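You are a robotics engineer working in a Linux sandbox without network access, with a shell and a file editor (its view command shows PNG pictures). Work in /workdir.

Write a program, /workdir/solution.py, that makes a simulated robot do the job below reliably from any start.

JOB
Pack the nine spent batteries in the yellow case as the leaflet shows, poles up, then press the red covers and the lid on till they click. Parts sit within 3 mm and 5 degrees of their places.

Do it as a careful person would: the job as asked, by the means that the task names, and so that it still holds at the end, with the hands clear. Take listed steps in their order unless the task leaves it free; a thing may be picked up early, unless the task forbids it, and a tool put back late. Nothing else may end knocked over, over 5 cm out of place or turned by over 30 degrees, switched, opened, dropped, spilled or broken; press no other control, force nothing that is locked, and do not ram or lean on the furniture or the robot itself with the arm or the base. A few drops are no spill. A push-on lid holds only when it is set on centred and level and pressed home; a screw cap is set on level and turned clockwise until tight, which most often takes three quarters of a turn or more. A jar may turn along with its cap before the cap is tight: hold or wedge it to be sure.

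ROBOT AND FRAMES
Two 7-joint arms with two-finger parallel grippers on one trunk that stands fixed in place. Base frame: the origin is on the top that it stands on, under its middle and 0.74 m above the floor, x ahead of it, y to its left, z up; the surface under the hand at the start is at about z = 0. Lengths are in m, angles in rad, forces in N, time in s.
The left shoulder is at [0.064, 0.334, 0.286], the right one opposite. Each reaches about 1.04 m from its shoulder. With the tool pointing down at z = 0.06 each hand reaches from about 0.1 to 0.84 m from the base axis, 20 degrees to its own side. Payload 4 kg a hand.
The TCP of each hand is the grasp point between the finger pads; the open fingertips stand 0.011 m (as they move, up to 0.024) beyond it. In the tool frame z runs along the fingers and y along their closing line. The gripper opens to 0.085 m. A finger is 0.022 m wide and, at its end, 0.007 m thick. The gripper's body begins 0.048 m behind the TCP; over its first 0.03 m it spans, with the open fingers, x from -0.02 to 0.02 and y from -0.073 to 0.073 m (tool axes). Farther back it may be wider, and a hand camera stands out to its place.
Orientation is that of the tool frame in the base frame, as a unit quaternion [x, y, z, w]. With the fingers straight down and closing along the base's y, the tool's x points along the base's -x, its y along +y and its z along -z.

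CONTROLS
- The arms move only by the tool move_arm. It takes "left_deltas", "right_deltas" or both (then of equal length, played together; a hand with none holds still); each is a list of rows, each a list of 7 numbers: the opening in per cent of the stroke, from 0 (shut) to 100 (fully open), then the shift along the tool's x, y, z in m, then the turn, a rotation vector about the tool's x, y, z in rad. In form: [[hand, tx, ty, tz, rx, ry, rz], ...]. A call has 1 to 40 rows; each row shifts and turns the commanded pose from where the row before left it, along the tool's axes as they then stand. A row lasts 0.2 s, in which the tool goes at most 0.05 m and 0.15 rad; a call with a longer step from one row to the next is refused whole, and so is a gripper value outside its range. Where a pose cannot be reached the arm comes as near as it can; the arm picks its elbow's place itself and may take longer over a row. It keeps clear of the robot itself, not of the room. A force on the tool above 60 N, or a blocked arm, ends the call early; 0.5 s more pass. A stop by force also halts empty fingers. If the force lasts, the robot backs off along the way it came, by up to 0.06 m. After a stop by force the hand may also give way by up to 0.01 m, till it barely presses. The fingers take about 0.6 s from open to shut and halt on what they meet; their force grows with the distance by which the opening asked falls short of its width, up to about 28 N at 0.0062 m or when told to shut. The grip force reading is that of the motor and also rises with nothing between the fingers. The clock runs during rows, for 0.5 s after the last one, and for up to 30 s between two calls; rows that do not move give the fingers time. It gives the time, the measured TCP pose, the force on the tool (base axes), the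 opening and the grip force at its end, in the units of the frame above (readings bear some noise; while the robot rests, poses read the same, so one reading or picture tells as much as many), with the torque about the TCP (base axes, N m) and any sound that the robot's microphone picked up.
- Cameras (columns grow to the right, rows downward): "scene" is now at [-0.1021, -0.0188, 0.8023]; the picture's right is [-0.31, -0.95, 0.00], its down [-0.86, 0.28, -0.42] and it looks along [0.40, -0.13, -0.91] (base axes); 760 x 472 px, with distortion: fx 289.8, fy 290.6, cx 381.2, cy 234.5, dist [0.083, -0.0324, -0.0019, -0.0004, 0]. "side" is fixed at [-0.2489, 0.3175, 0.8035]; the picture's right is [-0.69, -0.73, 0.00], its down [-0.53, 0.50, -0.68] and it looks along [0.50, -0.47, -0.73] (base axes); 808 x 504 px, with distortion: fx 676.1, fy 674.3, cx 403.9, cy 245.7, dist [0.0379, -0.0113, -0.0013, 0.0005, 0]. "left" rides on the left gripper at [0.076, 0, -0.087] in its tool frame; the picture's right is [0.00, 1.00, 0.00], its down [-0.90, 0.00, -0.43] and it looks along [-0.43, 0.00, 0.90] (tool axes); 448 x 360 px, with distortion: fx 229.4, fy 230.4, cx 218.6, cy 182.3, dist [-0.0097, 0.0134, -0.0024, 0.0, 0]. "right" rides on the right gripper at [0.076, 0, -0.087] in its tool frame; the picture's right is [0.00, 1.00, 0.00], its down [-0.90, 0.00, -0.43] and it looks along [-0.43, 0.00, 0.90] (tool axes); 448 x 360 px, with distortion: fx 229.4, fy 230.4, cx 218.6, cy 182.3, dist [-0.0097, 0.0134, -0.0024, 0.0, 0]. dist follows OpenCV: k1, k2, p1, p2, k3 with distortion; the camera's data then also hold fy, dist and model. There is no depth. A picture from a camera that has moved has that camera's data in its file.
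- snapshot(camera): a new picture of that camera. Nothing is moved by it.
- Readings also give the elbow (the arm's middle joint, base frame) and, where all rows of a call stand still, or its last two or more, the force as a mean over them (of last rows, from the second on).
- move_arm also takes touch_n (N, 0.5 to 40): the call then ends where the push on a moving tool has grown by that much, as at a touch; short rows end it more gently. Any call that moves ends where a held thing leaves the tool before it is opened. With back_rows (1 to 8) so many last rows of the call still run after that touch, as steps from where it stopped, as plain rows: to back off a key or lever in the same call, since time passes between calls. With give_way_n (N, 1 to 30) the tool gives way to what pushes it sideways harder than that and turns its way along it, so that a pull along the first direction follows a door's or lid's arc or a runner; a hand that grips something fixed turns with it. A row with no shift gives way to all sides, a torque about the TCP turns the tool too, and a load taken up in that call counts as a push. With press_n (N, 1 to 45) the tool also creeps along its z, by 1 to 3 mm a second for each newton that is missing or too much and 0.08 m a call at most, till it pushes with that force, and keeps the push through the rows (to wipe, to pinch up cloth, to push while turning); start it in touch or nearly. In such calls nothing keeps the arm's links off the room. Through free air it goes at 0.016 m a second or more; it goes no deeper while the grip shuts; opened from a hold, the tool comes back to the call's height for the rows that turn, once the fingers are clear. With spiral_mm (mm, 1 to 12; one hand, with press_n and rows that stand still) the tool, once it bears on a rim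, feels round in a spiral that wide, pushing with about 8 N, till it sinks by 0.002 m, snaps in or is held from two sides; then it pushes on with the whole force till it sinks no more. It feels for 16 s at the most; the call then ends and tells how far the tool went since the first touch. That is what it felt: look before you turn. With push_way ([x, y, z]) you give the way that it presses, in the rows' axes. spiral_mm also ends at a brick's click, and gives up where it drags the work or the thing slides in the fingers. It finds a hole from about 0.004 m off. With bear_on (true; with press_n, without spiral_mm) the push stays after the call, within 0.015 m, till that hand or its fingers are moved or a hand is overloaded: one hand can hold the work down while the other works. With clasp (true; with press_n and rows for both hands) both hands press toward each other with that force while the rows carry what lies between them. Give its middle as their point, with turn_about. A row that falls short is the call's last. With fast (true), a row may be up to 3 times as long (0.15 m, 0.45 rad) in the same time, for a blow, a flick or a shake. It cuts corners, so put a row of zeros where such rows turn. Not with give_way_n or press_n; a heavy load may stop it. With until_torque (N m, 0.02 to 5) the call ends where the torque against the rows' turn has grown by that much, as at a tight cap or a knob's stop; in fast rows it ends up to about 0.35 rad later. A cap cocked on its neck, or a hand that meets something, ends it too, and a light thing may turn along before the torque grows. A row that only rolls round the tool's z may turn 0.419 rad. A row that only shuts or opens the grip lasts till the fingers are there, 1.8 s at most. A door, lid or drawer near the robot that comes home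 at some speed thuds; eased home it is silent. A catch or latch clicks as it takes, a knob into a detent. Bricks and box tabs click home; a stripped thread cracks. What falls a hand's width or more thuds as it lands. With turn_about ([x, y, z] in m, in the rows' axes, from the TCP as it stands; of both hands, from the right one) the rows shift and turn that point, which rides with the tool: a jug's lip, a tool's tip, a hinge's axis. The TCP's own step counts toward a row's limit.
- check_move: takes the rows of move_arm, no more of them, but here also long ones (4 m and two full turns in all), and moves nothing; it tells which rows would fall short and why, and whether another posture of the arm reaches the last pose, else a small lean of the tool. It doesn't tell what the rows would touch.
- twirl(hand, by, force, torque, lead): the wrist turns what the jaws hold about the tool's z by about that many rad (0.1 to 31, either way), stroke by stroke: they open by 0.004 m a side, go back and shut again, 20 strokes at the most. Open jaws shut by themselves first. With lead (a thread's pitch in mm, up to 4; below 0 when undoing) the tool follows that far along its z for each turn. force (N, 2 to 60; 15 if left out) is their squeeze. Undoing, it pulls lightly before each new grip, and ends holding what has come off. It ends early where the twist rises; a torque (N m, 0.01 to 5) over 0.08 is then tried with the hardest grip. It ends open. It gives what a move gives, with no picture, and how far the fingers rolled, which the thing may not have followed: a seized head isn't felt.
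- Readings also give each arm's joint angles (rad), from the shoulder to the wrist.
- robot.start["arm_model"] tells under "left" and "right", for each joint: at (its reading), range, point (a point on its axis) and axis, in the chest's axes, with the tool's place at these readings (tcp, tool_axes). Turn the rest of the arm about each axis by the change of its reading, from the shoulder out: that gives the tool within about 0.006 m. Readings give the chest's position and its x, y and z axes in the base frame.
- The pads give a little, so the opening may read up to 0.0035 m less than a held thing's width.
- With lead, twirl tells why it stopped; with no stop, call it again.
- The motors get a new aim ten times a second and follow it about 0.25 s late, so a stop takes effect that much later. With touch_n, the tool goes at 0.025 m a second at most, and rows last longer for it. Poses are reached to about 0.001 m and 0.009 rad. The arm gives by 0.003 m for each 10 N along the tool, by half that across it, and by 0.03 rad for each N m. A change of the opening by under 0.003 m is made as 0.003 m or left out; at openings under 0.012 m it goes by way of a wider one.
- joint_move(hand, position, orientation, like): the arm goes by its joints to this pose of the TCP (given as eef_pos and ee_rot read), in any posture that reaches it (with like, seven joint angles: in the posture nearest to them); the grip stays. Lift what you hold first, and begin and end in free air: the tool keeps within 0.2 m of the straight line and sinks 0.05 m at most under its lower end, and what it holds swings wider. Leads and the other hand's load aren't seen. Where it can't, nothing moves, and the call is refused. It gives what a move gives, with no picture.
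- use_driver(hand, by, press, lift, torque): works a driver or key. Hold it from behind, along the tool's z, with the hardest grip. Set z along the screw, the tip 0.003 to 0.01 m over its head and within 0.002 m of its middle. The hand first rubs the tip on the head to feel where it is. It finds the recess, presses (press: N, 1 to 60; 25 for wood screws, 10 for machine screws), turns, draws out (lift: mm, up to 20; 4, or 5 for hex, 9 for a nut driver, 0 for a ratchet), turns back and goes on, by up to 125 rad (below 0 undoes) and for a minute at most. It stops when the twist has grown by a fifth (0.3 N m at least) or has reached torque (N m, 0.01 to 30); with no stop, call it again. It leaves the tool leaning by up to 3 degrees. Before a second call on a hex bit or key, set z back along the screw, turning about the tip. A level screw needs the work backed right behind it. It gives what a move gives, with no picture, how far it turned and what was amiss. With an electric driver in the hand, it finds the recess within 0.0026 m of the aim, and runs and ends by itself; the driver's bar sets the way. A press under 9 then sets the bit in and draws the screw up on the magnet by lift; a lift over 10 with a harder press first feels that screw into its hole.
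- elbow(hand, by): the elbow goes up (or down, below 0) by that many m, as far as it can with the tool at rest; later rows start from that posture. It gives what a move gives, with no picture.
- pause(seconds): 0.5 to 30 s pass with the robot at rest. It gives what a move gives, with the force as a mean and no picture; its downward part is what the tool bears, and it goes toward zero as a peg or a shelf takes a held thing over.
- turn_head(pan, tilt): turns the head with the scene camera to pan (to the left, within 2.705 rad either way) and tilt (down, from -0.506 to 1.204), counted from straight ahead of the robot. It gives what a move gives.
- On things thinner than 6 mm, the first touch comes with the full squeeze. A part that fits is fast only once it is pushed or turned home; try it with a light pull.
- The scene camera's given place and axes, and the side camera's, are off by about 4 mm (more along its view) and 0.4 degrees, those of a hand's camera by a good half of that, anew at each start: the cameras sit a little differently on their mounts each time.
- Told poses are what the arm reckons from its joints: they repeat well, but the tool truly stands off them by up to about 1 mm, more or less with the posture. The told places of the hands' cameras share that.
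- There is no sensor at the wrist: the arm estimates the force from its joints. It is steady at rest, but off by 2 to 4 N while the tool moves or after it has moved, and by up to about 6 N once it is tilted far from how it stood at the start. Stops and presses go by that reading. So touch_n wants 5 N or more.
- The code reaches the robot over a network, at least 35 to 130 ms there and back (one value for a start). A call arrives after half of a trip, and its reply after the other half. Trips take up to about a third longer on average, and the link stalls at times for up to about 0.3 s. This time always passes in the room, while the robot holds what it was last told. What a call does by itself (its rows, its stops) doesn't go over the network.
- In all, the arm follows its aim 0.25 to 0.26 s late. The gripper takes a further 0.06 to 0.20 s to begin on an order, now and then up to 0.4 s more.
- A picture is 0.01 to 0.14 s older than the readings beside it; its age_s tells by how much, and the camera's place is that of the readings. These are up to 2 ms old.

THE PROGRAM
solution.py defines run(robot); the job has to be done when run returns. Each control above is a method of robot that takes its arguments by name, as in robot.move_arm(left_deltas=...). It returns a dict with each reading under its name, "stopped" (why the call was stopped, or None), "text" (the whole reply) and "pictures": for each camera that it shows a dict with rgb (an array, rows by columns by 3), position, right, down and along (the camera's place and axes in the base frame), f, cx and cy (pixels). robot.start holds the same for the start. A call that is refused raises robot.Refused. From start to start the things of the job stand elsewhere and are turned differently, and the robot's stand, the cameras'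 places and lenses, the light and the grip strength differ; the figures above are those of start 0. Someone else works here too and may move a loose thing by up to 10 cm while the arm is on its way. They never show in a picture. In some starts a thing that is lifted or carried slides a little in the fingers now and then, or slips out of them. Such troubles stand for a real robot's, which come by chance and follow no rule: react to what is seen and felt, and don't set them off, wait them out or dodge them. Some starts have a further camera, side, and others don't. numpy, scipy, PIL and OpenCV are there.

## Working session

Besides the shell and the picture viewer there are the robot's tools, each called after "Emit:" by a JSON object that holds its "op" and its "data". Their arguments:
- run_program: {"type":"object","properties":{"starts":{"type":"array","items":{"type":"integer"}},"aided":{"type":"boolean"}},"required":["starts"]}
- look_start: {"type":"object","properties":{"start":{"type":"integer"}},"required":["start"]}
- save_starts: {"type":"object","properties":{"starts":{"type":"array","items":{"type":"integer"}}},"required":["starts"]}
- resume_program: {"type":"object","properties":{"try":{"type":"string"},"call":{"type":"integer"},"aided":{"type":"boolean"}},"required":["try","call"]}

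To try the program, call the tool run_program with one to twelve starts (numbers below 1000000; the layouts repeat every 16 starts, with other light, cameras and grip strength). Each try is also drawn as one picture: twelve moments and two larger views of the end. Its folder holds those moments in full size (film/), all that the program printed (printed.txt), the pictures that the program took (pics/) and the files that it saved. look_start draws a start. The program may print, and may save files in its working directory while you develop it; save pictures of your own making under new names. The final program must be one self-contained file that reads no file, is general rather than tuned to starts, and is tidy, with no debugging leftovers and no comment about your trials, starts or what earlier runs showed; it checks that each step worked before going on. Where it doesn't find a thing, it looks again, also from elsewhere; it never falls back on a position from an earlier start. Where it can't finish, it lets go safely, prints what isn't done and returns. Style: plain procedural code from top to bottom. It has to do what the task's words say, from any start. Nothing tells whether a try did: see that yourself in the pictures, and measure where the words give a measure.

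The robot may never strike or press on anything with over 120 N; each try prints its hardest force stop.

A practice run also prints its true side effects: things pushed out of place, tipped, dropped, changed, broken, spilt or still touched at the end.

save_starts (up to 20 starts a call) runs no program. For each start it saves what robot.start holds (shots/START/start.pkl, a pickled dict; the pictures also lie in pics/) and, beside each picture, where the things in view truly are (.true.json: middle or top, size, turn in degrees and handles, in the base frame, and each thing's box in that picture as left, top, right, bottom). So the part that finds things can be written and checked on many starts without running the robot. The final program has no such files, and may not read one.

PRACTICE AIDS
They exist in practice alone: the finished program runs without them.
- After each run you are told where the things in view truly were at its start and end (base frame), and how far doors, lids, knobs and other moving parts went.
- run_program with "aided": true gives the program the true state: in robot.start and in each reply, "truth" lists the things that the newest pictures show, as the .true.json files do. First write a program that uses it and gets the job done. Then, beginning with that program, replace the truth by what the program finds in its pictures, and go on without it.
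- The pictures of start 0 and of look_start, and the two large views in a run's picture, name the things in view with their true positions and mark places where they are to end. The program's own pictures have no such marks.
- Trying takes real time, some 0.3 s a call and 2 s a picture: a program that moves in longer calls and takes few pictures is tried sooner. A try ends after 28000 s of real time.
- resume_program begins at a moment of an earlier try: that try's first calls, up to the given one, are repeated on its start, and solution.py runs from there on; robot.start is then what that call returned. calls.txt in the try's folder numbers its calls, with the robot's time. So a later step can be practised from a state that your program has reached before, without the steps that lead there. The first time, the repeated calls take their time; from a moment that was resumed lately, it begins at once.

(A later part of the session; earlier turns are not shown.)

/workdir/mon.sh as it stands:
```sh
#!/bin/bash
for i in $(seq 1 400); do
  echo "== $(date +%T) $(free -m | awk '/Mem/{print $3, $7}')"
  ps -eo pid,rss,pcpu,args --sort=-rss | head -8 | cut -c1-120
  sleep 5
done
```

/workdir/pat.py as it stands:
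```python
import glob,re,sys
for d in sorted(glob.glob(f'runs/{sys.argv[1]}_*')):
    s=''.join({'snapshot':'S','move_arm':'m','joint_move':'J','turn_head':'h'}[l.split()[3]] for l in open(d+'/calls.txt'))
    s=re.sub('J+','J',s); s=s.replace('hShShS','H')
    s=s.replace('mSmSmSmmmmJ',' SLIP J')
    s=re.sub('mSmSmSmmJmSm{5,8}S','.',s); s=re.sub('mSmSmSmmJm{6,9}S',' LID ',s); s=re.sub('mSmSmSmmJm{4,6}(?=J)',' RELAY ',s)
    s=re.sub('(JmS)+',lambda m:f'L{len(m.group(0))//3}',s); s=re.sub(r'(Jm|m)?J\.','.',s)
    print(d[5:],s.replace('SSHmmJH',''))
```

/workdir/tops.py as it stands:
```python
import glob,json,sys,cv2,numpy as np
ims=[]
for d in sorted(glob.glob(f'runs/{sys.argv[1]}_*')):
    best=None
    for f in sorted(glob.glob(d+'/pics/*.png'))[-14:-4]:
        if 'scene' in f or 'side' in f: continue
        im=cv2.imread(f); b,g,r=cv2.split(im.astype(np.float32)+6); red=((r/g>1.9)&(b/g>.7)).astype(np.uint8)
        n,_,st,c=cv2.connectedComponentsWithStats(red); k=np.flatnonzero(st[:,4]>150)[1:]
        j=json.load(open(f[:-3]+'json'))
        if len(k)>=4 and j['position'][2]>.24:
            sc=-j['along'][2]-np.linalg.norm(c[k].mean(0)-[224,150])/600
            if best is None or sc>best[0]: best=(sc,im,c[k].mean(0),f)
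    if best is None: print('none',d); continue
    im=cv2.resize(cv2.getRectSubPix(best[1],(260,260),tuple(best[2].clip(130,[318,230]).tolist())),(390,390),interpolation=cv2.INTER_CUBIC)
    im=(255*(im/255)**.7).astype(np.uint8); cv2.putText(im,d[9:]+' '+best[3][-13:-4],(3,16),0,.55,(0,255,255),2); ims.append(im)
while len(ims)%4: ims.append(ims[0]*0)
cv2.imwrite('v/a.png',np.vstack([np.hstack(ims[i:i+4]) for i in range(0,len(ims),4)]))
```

Emit:
{"op": "run_program", "data": {"starts": [6012,6013,6014,6015,6016,6017,6018,6019,6020,6021,6022,6023]}}

```text
start 6012: the program ran to its end; ended at 708 s after 412 calls; force stops 0; side effects: none; picture: runs/038_start6012/film.png
truly, at the start (base frame, m): battery case middle [0.25, -0.283, 0.017], turned -91.0 degrees; large round battery middle [0.44, -0.023, 0.031], turned -95.0 degrees; large round battery middle [0.355, -0.064, 0.031], turned 59.0 degrees; large round battery middle [0.125, -0.178, 0.031], turned 137.0 degrees; medium round battery middle [0.264, -0.087, 0.025], turned -24.0 degrees; medium round battery middle [0.383, -0.123, 0.025], turned -126.0 degrees; block battery middle [0.23, -0.563, 0.024], turned -57.0 degrees; block battery middle [0.218, -0.516, 0.024], turned -88.0 degrees; block battery middle [0.444, -0.49, 0.024], turned 12.0 degrees; block battery middle [0.36, -0.611, 0.024], turned -120.0 degrees; pole cover middle [0.079, -0.505, 0.007], turned 128.0 degrees; pole cover middle [0.141, -0.28, 0.007], turned 169.0 degrees; pole cover middle [0.262, -0.468, 0.007], turned 164.0 degrees; pole cover middle [0.384, -0.538, 0.007], turned -42.0 degrees; battery case lid middle [0.392, -0.295, 0.043], turned -88.0 degrees; twine stand leaflet middle [0.577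, 0.215, 0.133], turned -90.0 degrees
truly, at the end (base frame, m): battery case middle [0.25, -0.283, 0.017], turned -91.0 degrees; large round battery middle [0.277, -0.242, 0.039], turned -142.0 degrees; large round battery middle [0.279, -0.195, 0.039], turned 28.0 degrees; large round battery middle [0.276, -0.289, 0.039], turned 179.0 degrees; medium round battery middle [0.275, -0.373, 0.033], turned -25.0 degrees; medium round battery middle [0.276, -0.333, 0.033], turned -172.0 degrees; block battery middle [0.215, -0.31, 0.032], turned -92.0 degrees; block battery middle [0.214, -0.366, 0.032], turned -91.0 degrees; block battery middle [0.217, -0.197, 0.032], turned 88.0 degrees; block battery middle [0.216, -0.254, 0.032], turned -92.0 degrees; pole cover middle [0.215, -0.31, 0.053], turned -92.0 degrees; pole cover middle [0.214, -0.366, 0.054], turned -91.0 degrees; pole cover middle [0.217, -0.197, 0.053], turned -92.0 degrees; pole cover middle [0.216, -0.254, 0.053], turned -92.0 degrees; battery case lid middle [0.25, -0.283, 0.059], turned -91.0 degrees

start 6013: the program ran to its end; ended at 757 s after 440 calls; force stops 0; side effects: none; picture: runs/038_start6013/film.png
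truly, at the start (base frame, m): battery case middle [0.273, -0.149, 0.017], turned -89.0 degrees; large round battery middle [0.39, 0.076, 0.031], turned -165.0 degrees; large round battery middle [0.319, 0.069, 0.031], turned -116.0 degrees; large round battery middle [0.466, 0.072, 0.031], turned 126.0 degrees; medium round battery middle [0.173, -0.159, 0.025], turned -140.0 degrees; medium round battery middle [0.201, 0.076, 0.025], turned -128.0 degrees; block battery middle [0.459, -0.384, 0.024], turned 60.0 degrees; block battery middle [0.47, -0.338, 0.024], turned -11.0 degrees; block battery middle [0.344, -0.41, 0.024], turned 92.0 degrees; block battery middle [0.176, -0.26, 0.024], turned -61.0 degrees; pole cover middle [0.134, -0.096, 0.007], turned 143.0 degrees; pole cover middle [0.169, -0.452, 0.007], turned -83.0 degrees; pole cover middle [0.338, -0.361, 0.007], turned -118.0 degrees; pole cover middle [0.134, -0.368, 0.007], turned 123.0 degrees; battery case lid middle [0.433, -0.112, 0.043], turned -83.0 degrees; battery leaflet middle [0.622, -0.136, 0.133], turned -89.0 degrees
truly, at the end (base frame, m): battery case middle [0.273, -0.149, 0.017], turned -89.0 degrees; large round battery middle [0.297, -0.061, 0.039], turned 166.0 degrees; large round battery middle [0.3, -0.155, 0.039], turned -115.0 degrees; large round battery middle [0.298, -0.108, 0.039], turned 127.0 degrees; medium round battery middle [0.301, -0.239, 0.033], turned -109.0 degrees; medium round battery middle [0.3, -0.198, 0.033], turned -97.0 degrees; block battery middle [0.239, -0.122, 0.032], turned 91.0 degrees; block battery middle [0.238, -0.066, 0.032], turned 91.0 degrees; block battery middle [0.24, -0.177, 0.032], turned 91.0 degrees; block battery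 middle [0.24, -0.234, 0.032], turned -89.0 degrees; pole cover middle [0.238, -0.066, 0.053], turned 91.0 degrees; pole cover middle [0.24, -0.177, 0.053], turned -89.0 degrees; pole cover middle [0.239, -0.122, 0.053], turned -89.0 degrees; pole cover middle [0.24, -0.234, 0.053], turned -89.0 degrees; battery case lid middle [0.273, -0.149, 0.059], turned -89.0 degrees

start 6014: the program ran to its end; ended at 664 s after 417 calls; force stops 0; side effects: none; picture: runs/038_start6014/film.png
truly, at the start (base frame, m): battery case middle [0.211, -0.131, 0.017], turned -95.0 degrees; large round battery middle [0.45, 0.12, 0.031], turned -32.0 degrees; large round battery middle [0.237, 0.054, 0.031], turned -60.0 degrees; large round battery middle [0.349, 0.156, 0.031], turned 80.0 degrees; medium round battery middle [0.192, 0.126, 0.025], turned -30.0 degrees; medium round battery middle [0.275, 0.109, 0.025], turned 153.0 degrees; block battery middle [0.378, -0.338, 0.024], turned -124.0 degrees; block battery middle [0.317, -0.258, 0.024], turned 53.0 degrees; block battery middle [0.415, -0.281, 0.024], turned -81.0 degrees; block battery middle [0.174, -0.401, 0.024], turned 23.0 degrees; pole cover middle [0.324, -0.313, 0.007], turned 149.0 degrees; pole cover middle [0.213, -0.31, 0.007], turned 150.0 degrees; pole cover middle [0.365, -0.391, 0.007], turned -141.0 degrees; pole cover middle [0.099, -0.181, 0.007], turned 178.0 degrees; battery case lid middle [0.367, -0.078, 0.043], turned -94.0 degrees; battery leaflet middle [0.572, -0.137, 0.133], turned -89.0 degrees
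truly, at the end (base frame, m): battery case middle [0.21, -0.131, 0.017], turned -95.0 degrees; large round battery middle [0.244, -0.046, 0.039], turned -36.0 degrees; large round battery middle [0.24, -0.092, 0.039], turned -50.0 degrees; large round battery middle [0.237, -0.139, 0.039], turned 62.0 degrees; medium round battery middle [0.23, -0.223, 0.033], turned 25.0 degrees; medium round battery middle [0.233, -0.182, 0.033], turned 164.0 degrees; block battery middle [0.179, -0.101, 0.032], turned -95.0 degrees; block battery middle [0.174, -0.156, 0.032], turned 85.0 degrees; block battery middle [0.183, -0.045, 0.032], turned -95.0 degrees; block battery middle [0.17, -0.211, 0.032], turned 85.0 degrees; pole cover middle [0.179, -0.101, 0.053], turned 85.0 degrees; pole cover middle [0.174, -0.156, 0.053], turned 85.0 degrees; pole cover middle [0.17, -0.211, 0.053], turned 85.0 degrees; pole cover middle [0.183, -0.045, 0.053], turned -95.0 degrees; battery case lid middle [0.21, -0.131, 0.059], turned -95.0 degrees

start 6015: the program ran to its end; ended at 745 s after 411 calls; force stops 0; side effects: none; picture: runs/038_start6015/film.png
truly, at the start (base frame, m): battery case middle [0.288, -0.255, 0.017], turned -90.0 degrees; large round battery middle [0.464, -0.124, 0.031], turned 108.0 degrees; large round battery middle [0.335, 0.01, 0.031], turned -172.0 degrees; large round battery middle [0.322, -0.052, 0.031], turned 5.0 degrees; medium round battery middle [0.112, -0.153, 0.025], turned -128.0 degrees; medium round battery middle [0.154, -0.069, 0.025], turned 19.0 degrees; block battery middle [0.086, -0.232, 0.024], turned 158.0 degrees; block battery middle [0.318, -0.506, 0.024], turned -19.0 degrees; block battery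 middle [0.13, -0.431, 0.024], turned 112.0 degrees; block battery middle [0.341, -0.452, 0.024], turned -145.0 degrees; pole cover middle [0.15, -0.368, 0.007], turned 103.0 degrees; pole cover middle [0.431, -0.545, 0.007], turned 120.0 degrees; pole cover middle [0.48, -0.488, 0.007], turned -126.0 degrees; pole cover middle [0.262, -0.446, 0.007], turned 36.0 degrees; battery case lid middle [0.443, -0.312, 0.043], turned -88.0 degrees; guide pulley middle [0.348, 0.09, 0.007], turned -90.0 degrees
truly, at the end (base frame, m): battery case middle [0.288, -0.255, 0.017], turned -90.0 degrees; large round battery middle [0.315, -0.214, 0.039], turned 93.0 degrees; large round battery middle [0.315, -0.26, 0.039], turned 143.0 degrees; large round battery middle [0.315, -0.167, 0.039], turned -10.0 degrees; medium round battery middle [0.315, -0.345, 0.033], turned -97.0 degrees; medium round battery middle [0.315, -0.305, 0.033], turned -101.0 degrees; block battery middle [0.255, -0.283, 0.032], turned 90.0 degrees; block battery middle [0.254, -0.17, 0.032], turned 90.0 degrees; block battery middle [0.255, -0.339, 0.032], turned 90.0 degrees; block battery middle [0.254, -0.227, 0.032], turned -90.0 degrees; pole cover middle [0.255, -0.339, 0.053], turned 90.0 degrees; pole cover middle [0.254, -0.227, 0.053], turned 90.0 degrees; pole cover middle [0.254, -0.17, 0.053], turned -90.0 degrees; pole cover middle [0.255, -0.283, 0.053], turned 90.0 degrees; battery case lid middle [0.288, -0.255, 0.059], turned -90.0 degrees

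start 6016: the program ran to its end; ended at 690 s after 428 calls; force stops 0; side effects: none; picture: runs/038_start6016/film.png
truly, at the start (base frame, m): battery case middle [0.234, -0.097, 0.017], turned -86.0 degrees; large round battery middle [0.11, 0.103, 0.031], turned -165.0 degrees; large round battery middle [0.218, 0.164, 0.031], turned -66.0 degrees; large round battery middle [0.324, 0.18, 0.031], turned -179.0 degrees; medium round battery middle [0.395, 0.075, 0.025], turned -170.0 degrees; medium round battery middle [0.439, 0.169, 0.025], turned 140.0 degrees; block battery middle [0.119, -0.192, 0.024], turned -102.0 degrees; block battery middle [0.339, -0.417, 0.024], turned 126.0 degrees; block battery middle [0.213, -0.335, 0.024], turned -127.0 degrees; block battery middle [0.351, -0.35, 0.024], turned 132.0 degrees; pole cover middle [0.39, -0.257, 0.007], turned 70.0 degrees; pole cover middle [0.05, -0.242, 0.007], turned 112.0 degrees; pole cover middle [0.327, -0.258, 0.007], turned -14.0 degrees; pole cover middle [0.284, -0.311, 0.007], turned 80.0 degrees; battery case lid middle [0.389, -0.095, 0.043], turned -94.0 degrees; battery leaflet middle [0.577, -0.105, 0.133], turned -90.0 degrees
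truly, at the end (base frame, m): battery case middle [0.233, -0.097, 0.017], turned -86.0 degrees; large round battery middle [0.261, -0.101, 0.039], turned -177.0 degrees; large round battery middle [0.257, -0.054, 0.039], turned -62.0 degrees; large round battery middle [0.254, -0.008, 0.039], turned -146.0 degrees; medium round battery middle [0.266, -0.185, 0.033], turned 164.0 degrees; medium round battery middle [0.263, -0.145, 0.033], turned 131.0 degrees; block battery middle [0.198, -0.071, 0.032], turned -86.0 degrees; block battery middle [0.205, -0.183, 0.032], turned 93.0 degrees; block battery middle [0.202, -0.127, 0.032], turned -87.0 degrees; block battery middle [0.194, -0.015, 0.032], turned -86.0 degrees; pole cover middle [0.202, -0.127, 0.053], turned 93.0 degrees; pole cover middle [0.205, -0.183, 0.053], turned -87.0 degrees; pole cover middle [0.198, -0.071, 0.053], turned -86.0 degrees; pole cover middle [0.194, -0.015, 0.053], turned 93.0 degrees; battery case lid middle [0.233, -0.097, 0.059], turned -86.0 degrees

start 6017: the program ran to its end; ended at 753 s after 447 calls; force stops 0; side effects: none; picture: runs/038_start6017/film.png
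truly, at the start (base frame, m): battery case middle [0.302, -0.48, 0.017], turned -89.0 degrees; large round battery middle [0.311, -0.312, 0.031], turned -25.0 degrees; large round battery middle [0.337, -0.223, 0.031], turned 87.0 degrees; large round battery middle [0.23, -0.284, 0.031], turned -169.0 degrees; medium round battery middle [0.466, -0.288, 0.025], turned 166.0 degrees; medium round battery middle [0.114, -0.409, 0.025], turned -115.0 degrees; block battery middle [0.397, -0.728, 0.024], turned -118.0 degrees; block battery middle [0.101, -0.562, 0.024], turned -6.0 degrees; block battery middle [0.331, -0.695, 0.024], turned -3.0 degrees; block battery middle [0.448, -0.676, 0.024], turned -100.0 degrees; pole cover middle [0.431, -0.624, 0.007], turned 128.0 degrees; pole cover middle [0.148, -0.659, 0.007], turned 35.0 degrees; pole cover middle [0.513, -0.755, 0.007], turned 166.0 degrees; pole cover middle [0.252, -0.669, 0.007], turned -64.0 degrees; battery case lid middle [0.443, -0.455, 0.043], turned -90.0 degrees; centring cone middle [0.428, 0.02, 0.027], turned -90.0 degrees
truly, at the end (base frame, m): battery case middle [0.3, -0.48, 0.017], turned -90.0 degrees; large round battery middle [0.328, -0.438, 0.039], turned -70.0 degrees; large round battery middle [0.328, -0.391, 0.039], turned 42.0 degrees; large round battery middle [0.328, -0.486, 0.039], turned -124.0 degrees; medium round battery middle [0.328, -0.53, 0.033], turned 151.0 degrees; medium round battery middle [0.328, -0.57, 0.033], turned -115.0 degrees; block battery middle [0.267, -0.452, 0.032], turned -90.0 degrees; block battery middle [0.266, -0.564, 0.032], turned -90.0 degrees; block battery middle [0.266, -0.508, 0.032], turned -90.0 degrees; block battery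 middle [0.266, -0.396, 0.032], turned 90.0 degrees; pole cover middle [0.266, -0.508, 0.053], turned 90.0 degrees; pole cover middle [0.267, -0.452, 0.053], turned 90.0 degrees; pole cover middle [0.266, -0.564, 0.053], turned 90.0 degrees; pole cover middle [0.266, -0.396, 0.053], turned 90.0 degrees; battery case lid middle [0.3, -0.48, 0.059], turned -90.0 degrees

start 6018: the program ran to its end; ended at 710 s after 403 calls; force stops 0; side effects: none; picture: runs/038_start6018/film.png
truly, at the start (base frame, m): battery case middle [0.3, -0.15, 0.017], turned -93.0 degrees; large round battery middle [0.213, 0.045, 0.031], turned -23.0 degrees; large round battery middle [0.367, 0.072, 0.031], turned 115.0 degrees; large round battery middle [0.215, 0.152, 0.031], turned -166.0 degrees; medium round battery middle [0.456, 0.126, 0.025], turned -40.0 degrees; medium round battery middle [0.297, 0.131, 0.025], turned 14.0 degrees; block battery middle [0.463, -0.403, 0.024], turned -82.0 degrees; block battery middle [0.098, -0.206, 0.024], turned -170.0 degrees; block battery middle [0.52, -0.481, 0.024], turned 147.0 degrees; block battery middle [0.252, -0.381, 0.024], turned -174.0 degrees; pole cover middle [0.334, -0.421, 0.007], turned -75.0 degrees; pole cover middle [0.188, -0.207, 0.007], turned -145.0 degrees; pole cover middle [0.436, -0.329, 0.007], turned 122.0 degrees; pole cover middle [0.146, -0.435, 0.007], turned 42.0 degrees; battery case lid middle [0.451, -0.159, 0.043], turned -91.0 degrees; battery leaflet middle [0.627, -0.155, 0.133], turned -90.0 degrees
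truly, at the end (base frame, m): battery case middle [0.299, -0.149, 0.017], turned -94.0 degrees; large round battery middle [0.332, -0.063, 0.039], turned -27.0 degrees; large round battery middle [0.328, -0.11, 0.039], turned 126.0 degrees; large round battery middle [0.325, -0.156, 0.039], turned -170.0 degrees; medium round battery middle [0.32, -0.241, 0.033], turned -44.0 degrees; medium round battery middle [0.323, -0.201, 0.033], turned -49.0 degrees; block battery middle [0.271, -0.063, 0.032], turned -93.0 degrees; block battery middle [0.262, -0.175, 0.032], turned -94.0 degrees; block battery middle [0.259, -0.23, 0.032], turned 86.0 degrees; block battery middle [0.266, -0.118, 0.032], turned -94.0 degrees; pole cover middle [0.266, -0.118, 0.053], turned -94.0 degrees; pole cover middle [0.271, -0.063, 0.053], turned -93.0 degrees; pole cover middle [0.262, -0.175, 0.053], turned 86.0 degrees; pole cover middle [0.259, -0.23, 0.053], turned 86.0 degrees; battery case lid middle [0.299, -0.149, 0.059], turned -94.0 degrees

start 6019: the program ran to its end; ended at 782 s after 468 calls; force stops 0; side effects: none; picture: runs/038_start6019/film.png
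truly, at the start (base frame, m): battery case middle [0.238, -0.105, 0.017], turned -90.0 degrees; large round battery middle [0.112, 0.17, 0.031], turned -12.0 degrees; large round battery middle [0.206, 0.129, 0.031], turned 153.0 degrees; large round battery middle [0.27, 0.096, 0.031], turned 125.0 degrees; medium round battery middle [0.103, -0.097, 0.025], turned 116.0 degrees; medium round battery middle [0.395, 0.121, 0.025], turned 121.0 degrees; block battery middle [0.404, -0.33, 0.024], turned -106.0 degrees; block battery middle [0.331, -0.335, 0.024], turned 74.0 degrees; block battery middle [0.227, -0.401, 0.024], turned 77.0 degrees; block battery middle [0.24, -0.348, 0.024], turned -92.0 degrees; pole cover middle [0.134, -0.17, 0.007], turned 169.0 degrees; pole cover middle [0.156, -0.383, 0.007], turned -75.0 degrees; pole cover middle [0.447, -0.383, 0.007], turned -65.0 degrees; pole cover middle [0.351, -0.394, 0.007], turned 78.0 degrees; battery case lid middle [0.38, -0.072, 0.043], turned -87.0 degrees; battery leaflet middle [0.569, -0.094, 0.133], turned -90.0 degrees
truly, at the end (base frame, m): battery case middle [0.238, -0.105, 0.017], turned -90.0 degrees; large round battery middle [0.265, -0.112, 0.039], turned -57.0 degrees; large round battery middle [0.265, -0.064, 0.039], turned 123.0 degrees; large round battery middle [0.265, -0.017, 0.039], turned 124.0 degrees; medium round battery middle [0.265, -0.195, 0.033], turned -69.0 degrees; medium round battery middle [0.265, -0.156, 0.033], turned 62.0 degrees; block battery middle [0.204, -0.021, 0.032], turned -90.0 degrees; block battery middle [0.204, -0.077, 0.032], turned 90.0 degrees; block battery middle [0.204, -0.189, 0.032], turned 90.0 degrees; block battery middle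 [0.204, -0.133, 0.032], turned -90.0 degrees; pole cover middle [0.204, -0.021, 0.053], turned -90.0 degrees; pole cover middle [0.204, -0.189, 0.053], turned -90.0 degrees; pole cover middle [0.204, -0.077, 0.053], turned 90.0 degrees; pole cover middle [0.204, -0.133, 0.053], turned 90.0 degrees; battery case lid middle [0.238, -0.105, 0.059], turned -90.0 degrees

start 6020: the program ran to its end; ended at 850 s after 490 calls; force stops 0; side effects: none; picture: runs/038_start6020/film.png
truly, at the start (base frame, m): battery case middle [0.236, -0.08, 0.017], turned -91.0 degrees; large round battery middle [0.123, 0.209, 0.031], turned 18.0 degrees; large round battery middle [0.402, 0.143, 0.031], turned -51.0 degrees; large round battery middle [0.299, 0.111, 0.031], turned -79.0 degrees; medium round battery middle [0.106, 0.051, 0.025], turned 161.0 degrees; medium round battery middle [0.084, -0.021, 0.025], turned 27.0 degrees; block battery middle [0.282, -0.248, 0.024], turned -66.0 degrees; block battery middle [0.205, -0.312, 0.024], turned 13.0 degrees; block battery middle [0.276, -0.386, 0.024], turned 17.0 degrees; block battery middle [0.374, -0.257, 0.024], turned -62.0 degrees; pole cover middle [0.135, -0.196, 0.007], turned -153.0 degrees; pole cover middle [0.443, -0.345, 0.007], turned 123.0 degrees; pole cover middle [0.35, -0.314, 0.007], turned -105.0 degrees; pole cover middle [0.548, -0.37, 0.007], turned -3.0 degrees; battery case lid middle [0.4, -0.095, 0.043], turned -88.0 degrees; battery leaflet middle [0.577, -0.105, 0.133], turned -90.0 degrees
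truly, at the end (base frame, m): battery case middle [0.236, -0.08, 0.017], turned -91.0 degrees; large round battery middle [0.263, -0.086, 0.039], turned 92.0 degrees; large round battery middle [0.265, 0.007, 0.039], turned -97.0 degrees; large round battery middle [0.264, -0.04, 0.039], turned -81.0 degrees; medium round battery middle [0.262, -0.13, 0.033], turned 175.0 degrees; medium round battery middle [0.261, -0.171, 0.033], turned 101.0 degrees; block battery middle [0.203, -0.051, 0.032], turned -92.0 degrees; block battery middle [0.202, -0.108, 0.032], turned 89.0 degrees; block battery middle [0.2, -0.163, 0.032], turned -92.0 degrees; block battery middle [0.205, 0.005, 0.032], turned -91.0 degrees; pole cover middle [0.202, -0.108, 0.053], turned -91.0 degrees; pole cover middle [0.205, 0.005, 0.053], turned -91.0 degrees; pole cover middle [0.203, -0.051, 0.053], turned -92.0 degrees; pole cover middle [0.2, -0.163, 0.053], turned -92.0 degrees; battery case lid middle [0.236, -0.08, 0.059], turned -91.0 degrees

start 6021: the program ran to its end; ended at 797 s after 455 calls; force stops 0; side effects: none; picture: runs/038_start6021/film.png
truly, at the start (base frame, m): battery case middle [0.241, -0.1, 0.017], turned -88.0 degrees; large round battery middle [0.081, -0.116, 0.031], turned 138.0 degrees; large round battery middle [0.149, 0.077, 0.031], turned 141.0 degrees; large round battery middle [0.364, 0.091, 0.031], turned -112.0 degrees; medium round battery middle [0.371, 0.189, 0.025], turned -66.0 degrees; medium round battery middle [0.306, 0.168, 0.025], turned -67.0 degrees; block battery middle [0.197, -0.279, 0.024], turned 27.0 degrees; block battery middle [0.266, -0.341, 0.024], turned -26.0 degrees; block battery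 middle [0.149, -0.335, 0.024], turned 47.0 degrees; block battery middle [0.247, -0.254, 0.024], turned -17.0 degrees; pole cover middle [0.21, 0.055, 0.007], turned -97.0 degrees; pole cover middle [0.336, -0.321, 0.007], turned -157.0 degrees; pole cover middle [0.123, -0.176, 0.007], turned 24.0 degrees; pole cover middle [0.499, -0.368, 0.007], turned -61.0 degrees; battery case lid middle [0.386, -0.108, 0.043], turned -89.0 degrees; battery leaflet middle [0.577, -0.105, 0.133], turned -90.0 degrees
truly, at the end (base frame, m): battery case middle [0.241, -0.1, 0.017], turned -88.0 degrees; large round battery middle [0.269, -0.105, 0.039], turned 140.0 degrees; large round battery middle [0.266, -0.058, 0.039], turned 97.0 degrees; large round battery middle [0.265, -0.01, 0.039], turned -95.0 degrees; medium round battery middle [0.27, -0.149, 0.033], turned -64.0 degrees; medium round battery middle [0.272, -0.189, 0.033], turned 114.0 degrees; block battery middle [0.208, -0.13, 0.032], turned 92.0 degrees; block battery middle [0.207, -0.073, 0.032], turned -88.0 degrees; block battery middle [0.21, -0.185, 0.032], turned 92.0 degrees; block battery middle [0.204, -0.018, 0.032], turned -88.0 degrees; pole cover middle [0.207, -0.073, 0.053], turned -88.0 degrees; pole cover middle [0.208, -0.13, 0.053], turned -88.0 degrees; pole cover middle [0.204, -0.018, 0.053], turned 92.0 degrees; pole cover middle [0.21, -0.185, 0.053], turned -88.0 degrees; battery case lid middle [0.241, -0.1, 0.059], turned -88.0 degrees

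start 6022: the program ran to its end; ended at 623 s after 365 calls; force stops 0; side effects: none; picture: runs/038_start6022/film.png
truly, at the start (base frame, m): battery case middle [0.242, -0.1, 0.017], turned -90.0 degrees; large round battery middle [0.05, -0.112, 0.031], turned -172.0 degrees; large round battery middle [0.478, 0.153, 0.031], turned 100.0 degrees; large round battery middle [0.392, 0.098, 0.031], turned 145.0 degrees; medium round battery middle [0.285, 0.131, 0.025], turned -2.0 degrees; medium round battery middle [0.059, 0.066, 0.025], turned -72.0 degrees; block battery middle [0.253, -0.262, 0.024], turned 14.0 degrees; block battery middle [0.303, -0.299, 0.024], turned 100.0 degrees; block battery middle [0.431, -0.421, 0.024], turned -84.0 degrees; block battery middle [0.147, -0.076, 0.024], turned 73.0 degrees; pole cover middle [0.225, -0.325, 0.007], turned 74.0 degrees; pole cover middle [-0.012, -0.237, 0.007], turned -15.0 degrees; pole cover middle [0.36, -0.289, 0.007], turned -135.0 degrees; pole cover middle [0.284, -0.416, 0.007], turned -27.0 degrees; battery case lid middle [0.396, -0.066, 0.043], turned -93.0 degrees; battery leaflet middle [0.577, -0.105, 0.133], turned -90.0 degrees
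truly, at the end (base frame, m): battery case middle [0.242, -0.1, 0.017], turned -90.0 degrees; large round battery middle [0.268, -0.06, 0.039], turned -171.0 degrees; large round battery middle [0.269, -0.012, 0.039], turned 56.0 degrees; large round battery middle [0.269, -0.107, 0.039], turned 130.0 degrees; medium round battery middle [0.269, -0.151, 0.033], turned -47.0 degrees; medium round battery middle [0.269, -0.19, 0.033], turned -71.0 degrees; block battery middle [0.208, -0.016, 0.032], turned 90.0 degrees; block battery middle [0.208, -0.072, 0.032], turned 90.0 degrees; block battery middle [0.208, -0.185, 0.032], turned -90.0 degrees; block battery middle [0.208, -0.129, 0.032], turned 90.0 degrees; pole cover middle [0.208, -0.072, 0.053], turned 90.0 degrees; pole cover middle [0.208, -0.129, 0.053], turned 90.0 degrees; pole cover middle [0.208, -0.016, 0.053], turned -90.0 degrees; pole cover middle [0.208, -0.185, 0.053], turned -90.0 degrees; battery case lid middle [0.242, -0.1, 0.059], turned -90.0 degrees

start 6023: the program ran to its end; ended at 674 s after 417 calls; force stops 0; side effects: none; picture: runs/038_start6023/film.png
truly, at the start (base frame, m): battery case middle [0.234, -0.085, 0.017], turned -93.0 degrees; large round battery middle [0.387, 0.1, 0.031], turned -135.0 degrees; large round battery middle [0.098, 0.049, 0.031], turned 121.0 degrees; large round battery middle [0.109, -0.106, 0.031], turned 109.0 degrees; medium round battery middle [0.43, 0.202, 0.025], turned 108.0 degrees; medium round battery middle [0.251, 0.155, 0.025], turned -119.0 degrees; block battery middle [0.267, -0.326, 0.024], turned 4.0 degrees; block battery middle [0.382, -0.35, 0.024], turned -123.0 degrees; block battery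 middle [0.13, -0.236, 0.024], turned -166.0 degrees; block battery middle [0.485, -0.348, 0.024], turned -125.0 degrees; pole cover middle [0.382, -0.401, 0.007], turned -165.0 degrees; pole cover middle [0.151, -0.381, 0.007], turned -18.0 degrees; pole cover middle [0.197, -0.327, 0.007], turned 67.0 degrees; pole cover middle [0.248, -0.269, 0.007], turned 135.0 degrees; battery case lid middle [0.387, -0.151, 0.043], turned -89.0 degrees; battery leaflet middle [0.577, -0.105, 0.133], turned -90.0 degrees
truly, at the end (base frame, m): battery case middle [0.234, -0.085, 0.017], turned -93.0 degrees; large round battery middle [0.266, 0.002, 0.039], turned -108.0 degrees; large round battery middle [0.261, -0.093, 0.039], turned 163.0 degrees; large round battery middle [0.264, -0.046, 0.039], turned 122.0 degrees; medium round battery middle [0.255, -0.176, 0.033], turned 104.0 degrees; medium round battery middle [0.258, -0.136, 0.033], turned -153.0 degrees; block battery middle [0.202, -0.054, 0.032], turned 87.0 degrees; block battery middle [0.206, 0.001, 0.032], turned -93.0 degrees; block battery middle [0.199, -0.111, 0.032], turned 87.0 degrees; block battery middle [0.195, -0.166, 0.032], turned -93.0 degrees; pole cover middle [0.199, -0.111, 0.053], turned -93.0 degrees; pole cover middle [0.195, -0.166, 0.053], turned -93.0 degrees; pole cover middle [0.202, -0.054, 0.053], turned 87.0 degrees; pole cover middle [0.206, 0.001, 0.053], turned 87.0 degrees; battery case lid middle [0.234, -0.085, 0.059], turned -94.0 degrees
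```

```bash
cd /workdir && pkill -f mon.sh; grep '==' mon.txt | sort -k3 -n -r | head -1; grep -v '==' mon.txt | grep -v RSS | sort -k2 -n -r | head -1 | cut -c1-30; python3 pat.py 038; python3 tops.py 038; echo printed: $(cat runs/038_*/printed.txt | wc -c)
```

```text
== 20:41:14 2575 1408
038_start6012 L10.......mJ RELAY L3.....mJ RELAY L3.mJmmmL1mJ LID mJmmmJ
038_start6013 L18...........JmJ RELAY L3.JmJ RELAY L3.L1mJ LID J
038_start6014 L22mL1mS........mJ RELAY L3.....L1mJ LID J
038_start6015 L11........JmJ RELAY L3....mJ RELAY L3.L1JmJ LID J
038_start6016 L24..........mJmmm..mJ RELAY L3.mJmmmL1mJ LID J
038_start6017 L32....mL1mSmJ RELAY L3.........L1mJ LID J
038_start6018 L13........JmJ RELAY L3..JmL1mS...mJmmmL1mJ LID J
038_start6019 L9....mL1mSmJHL3mSmSmmJmmL9JmJ RELAY L3mJ RELAY L3.........L1mJ LID J
038_start6020 L36............JmJ RELAY L3.L4mJ LID J
038_start6021 L9...mJ SLIP L6.mJ RELAY L3....mJ RELAY L3....JmJ RELAY L3.L1mJ LID J
038_start6022 L13............mJmmm.L1mJ LID J
038_start6023 L11......JmL1..JmJ RELAY L3....JmJ RELAY L3.L1mJ LID J
printed: 0
```

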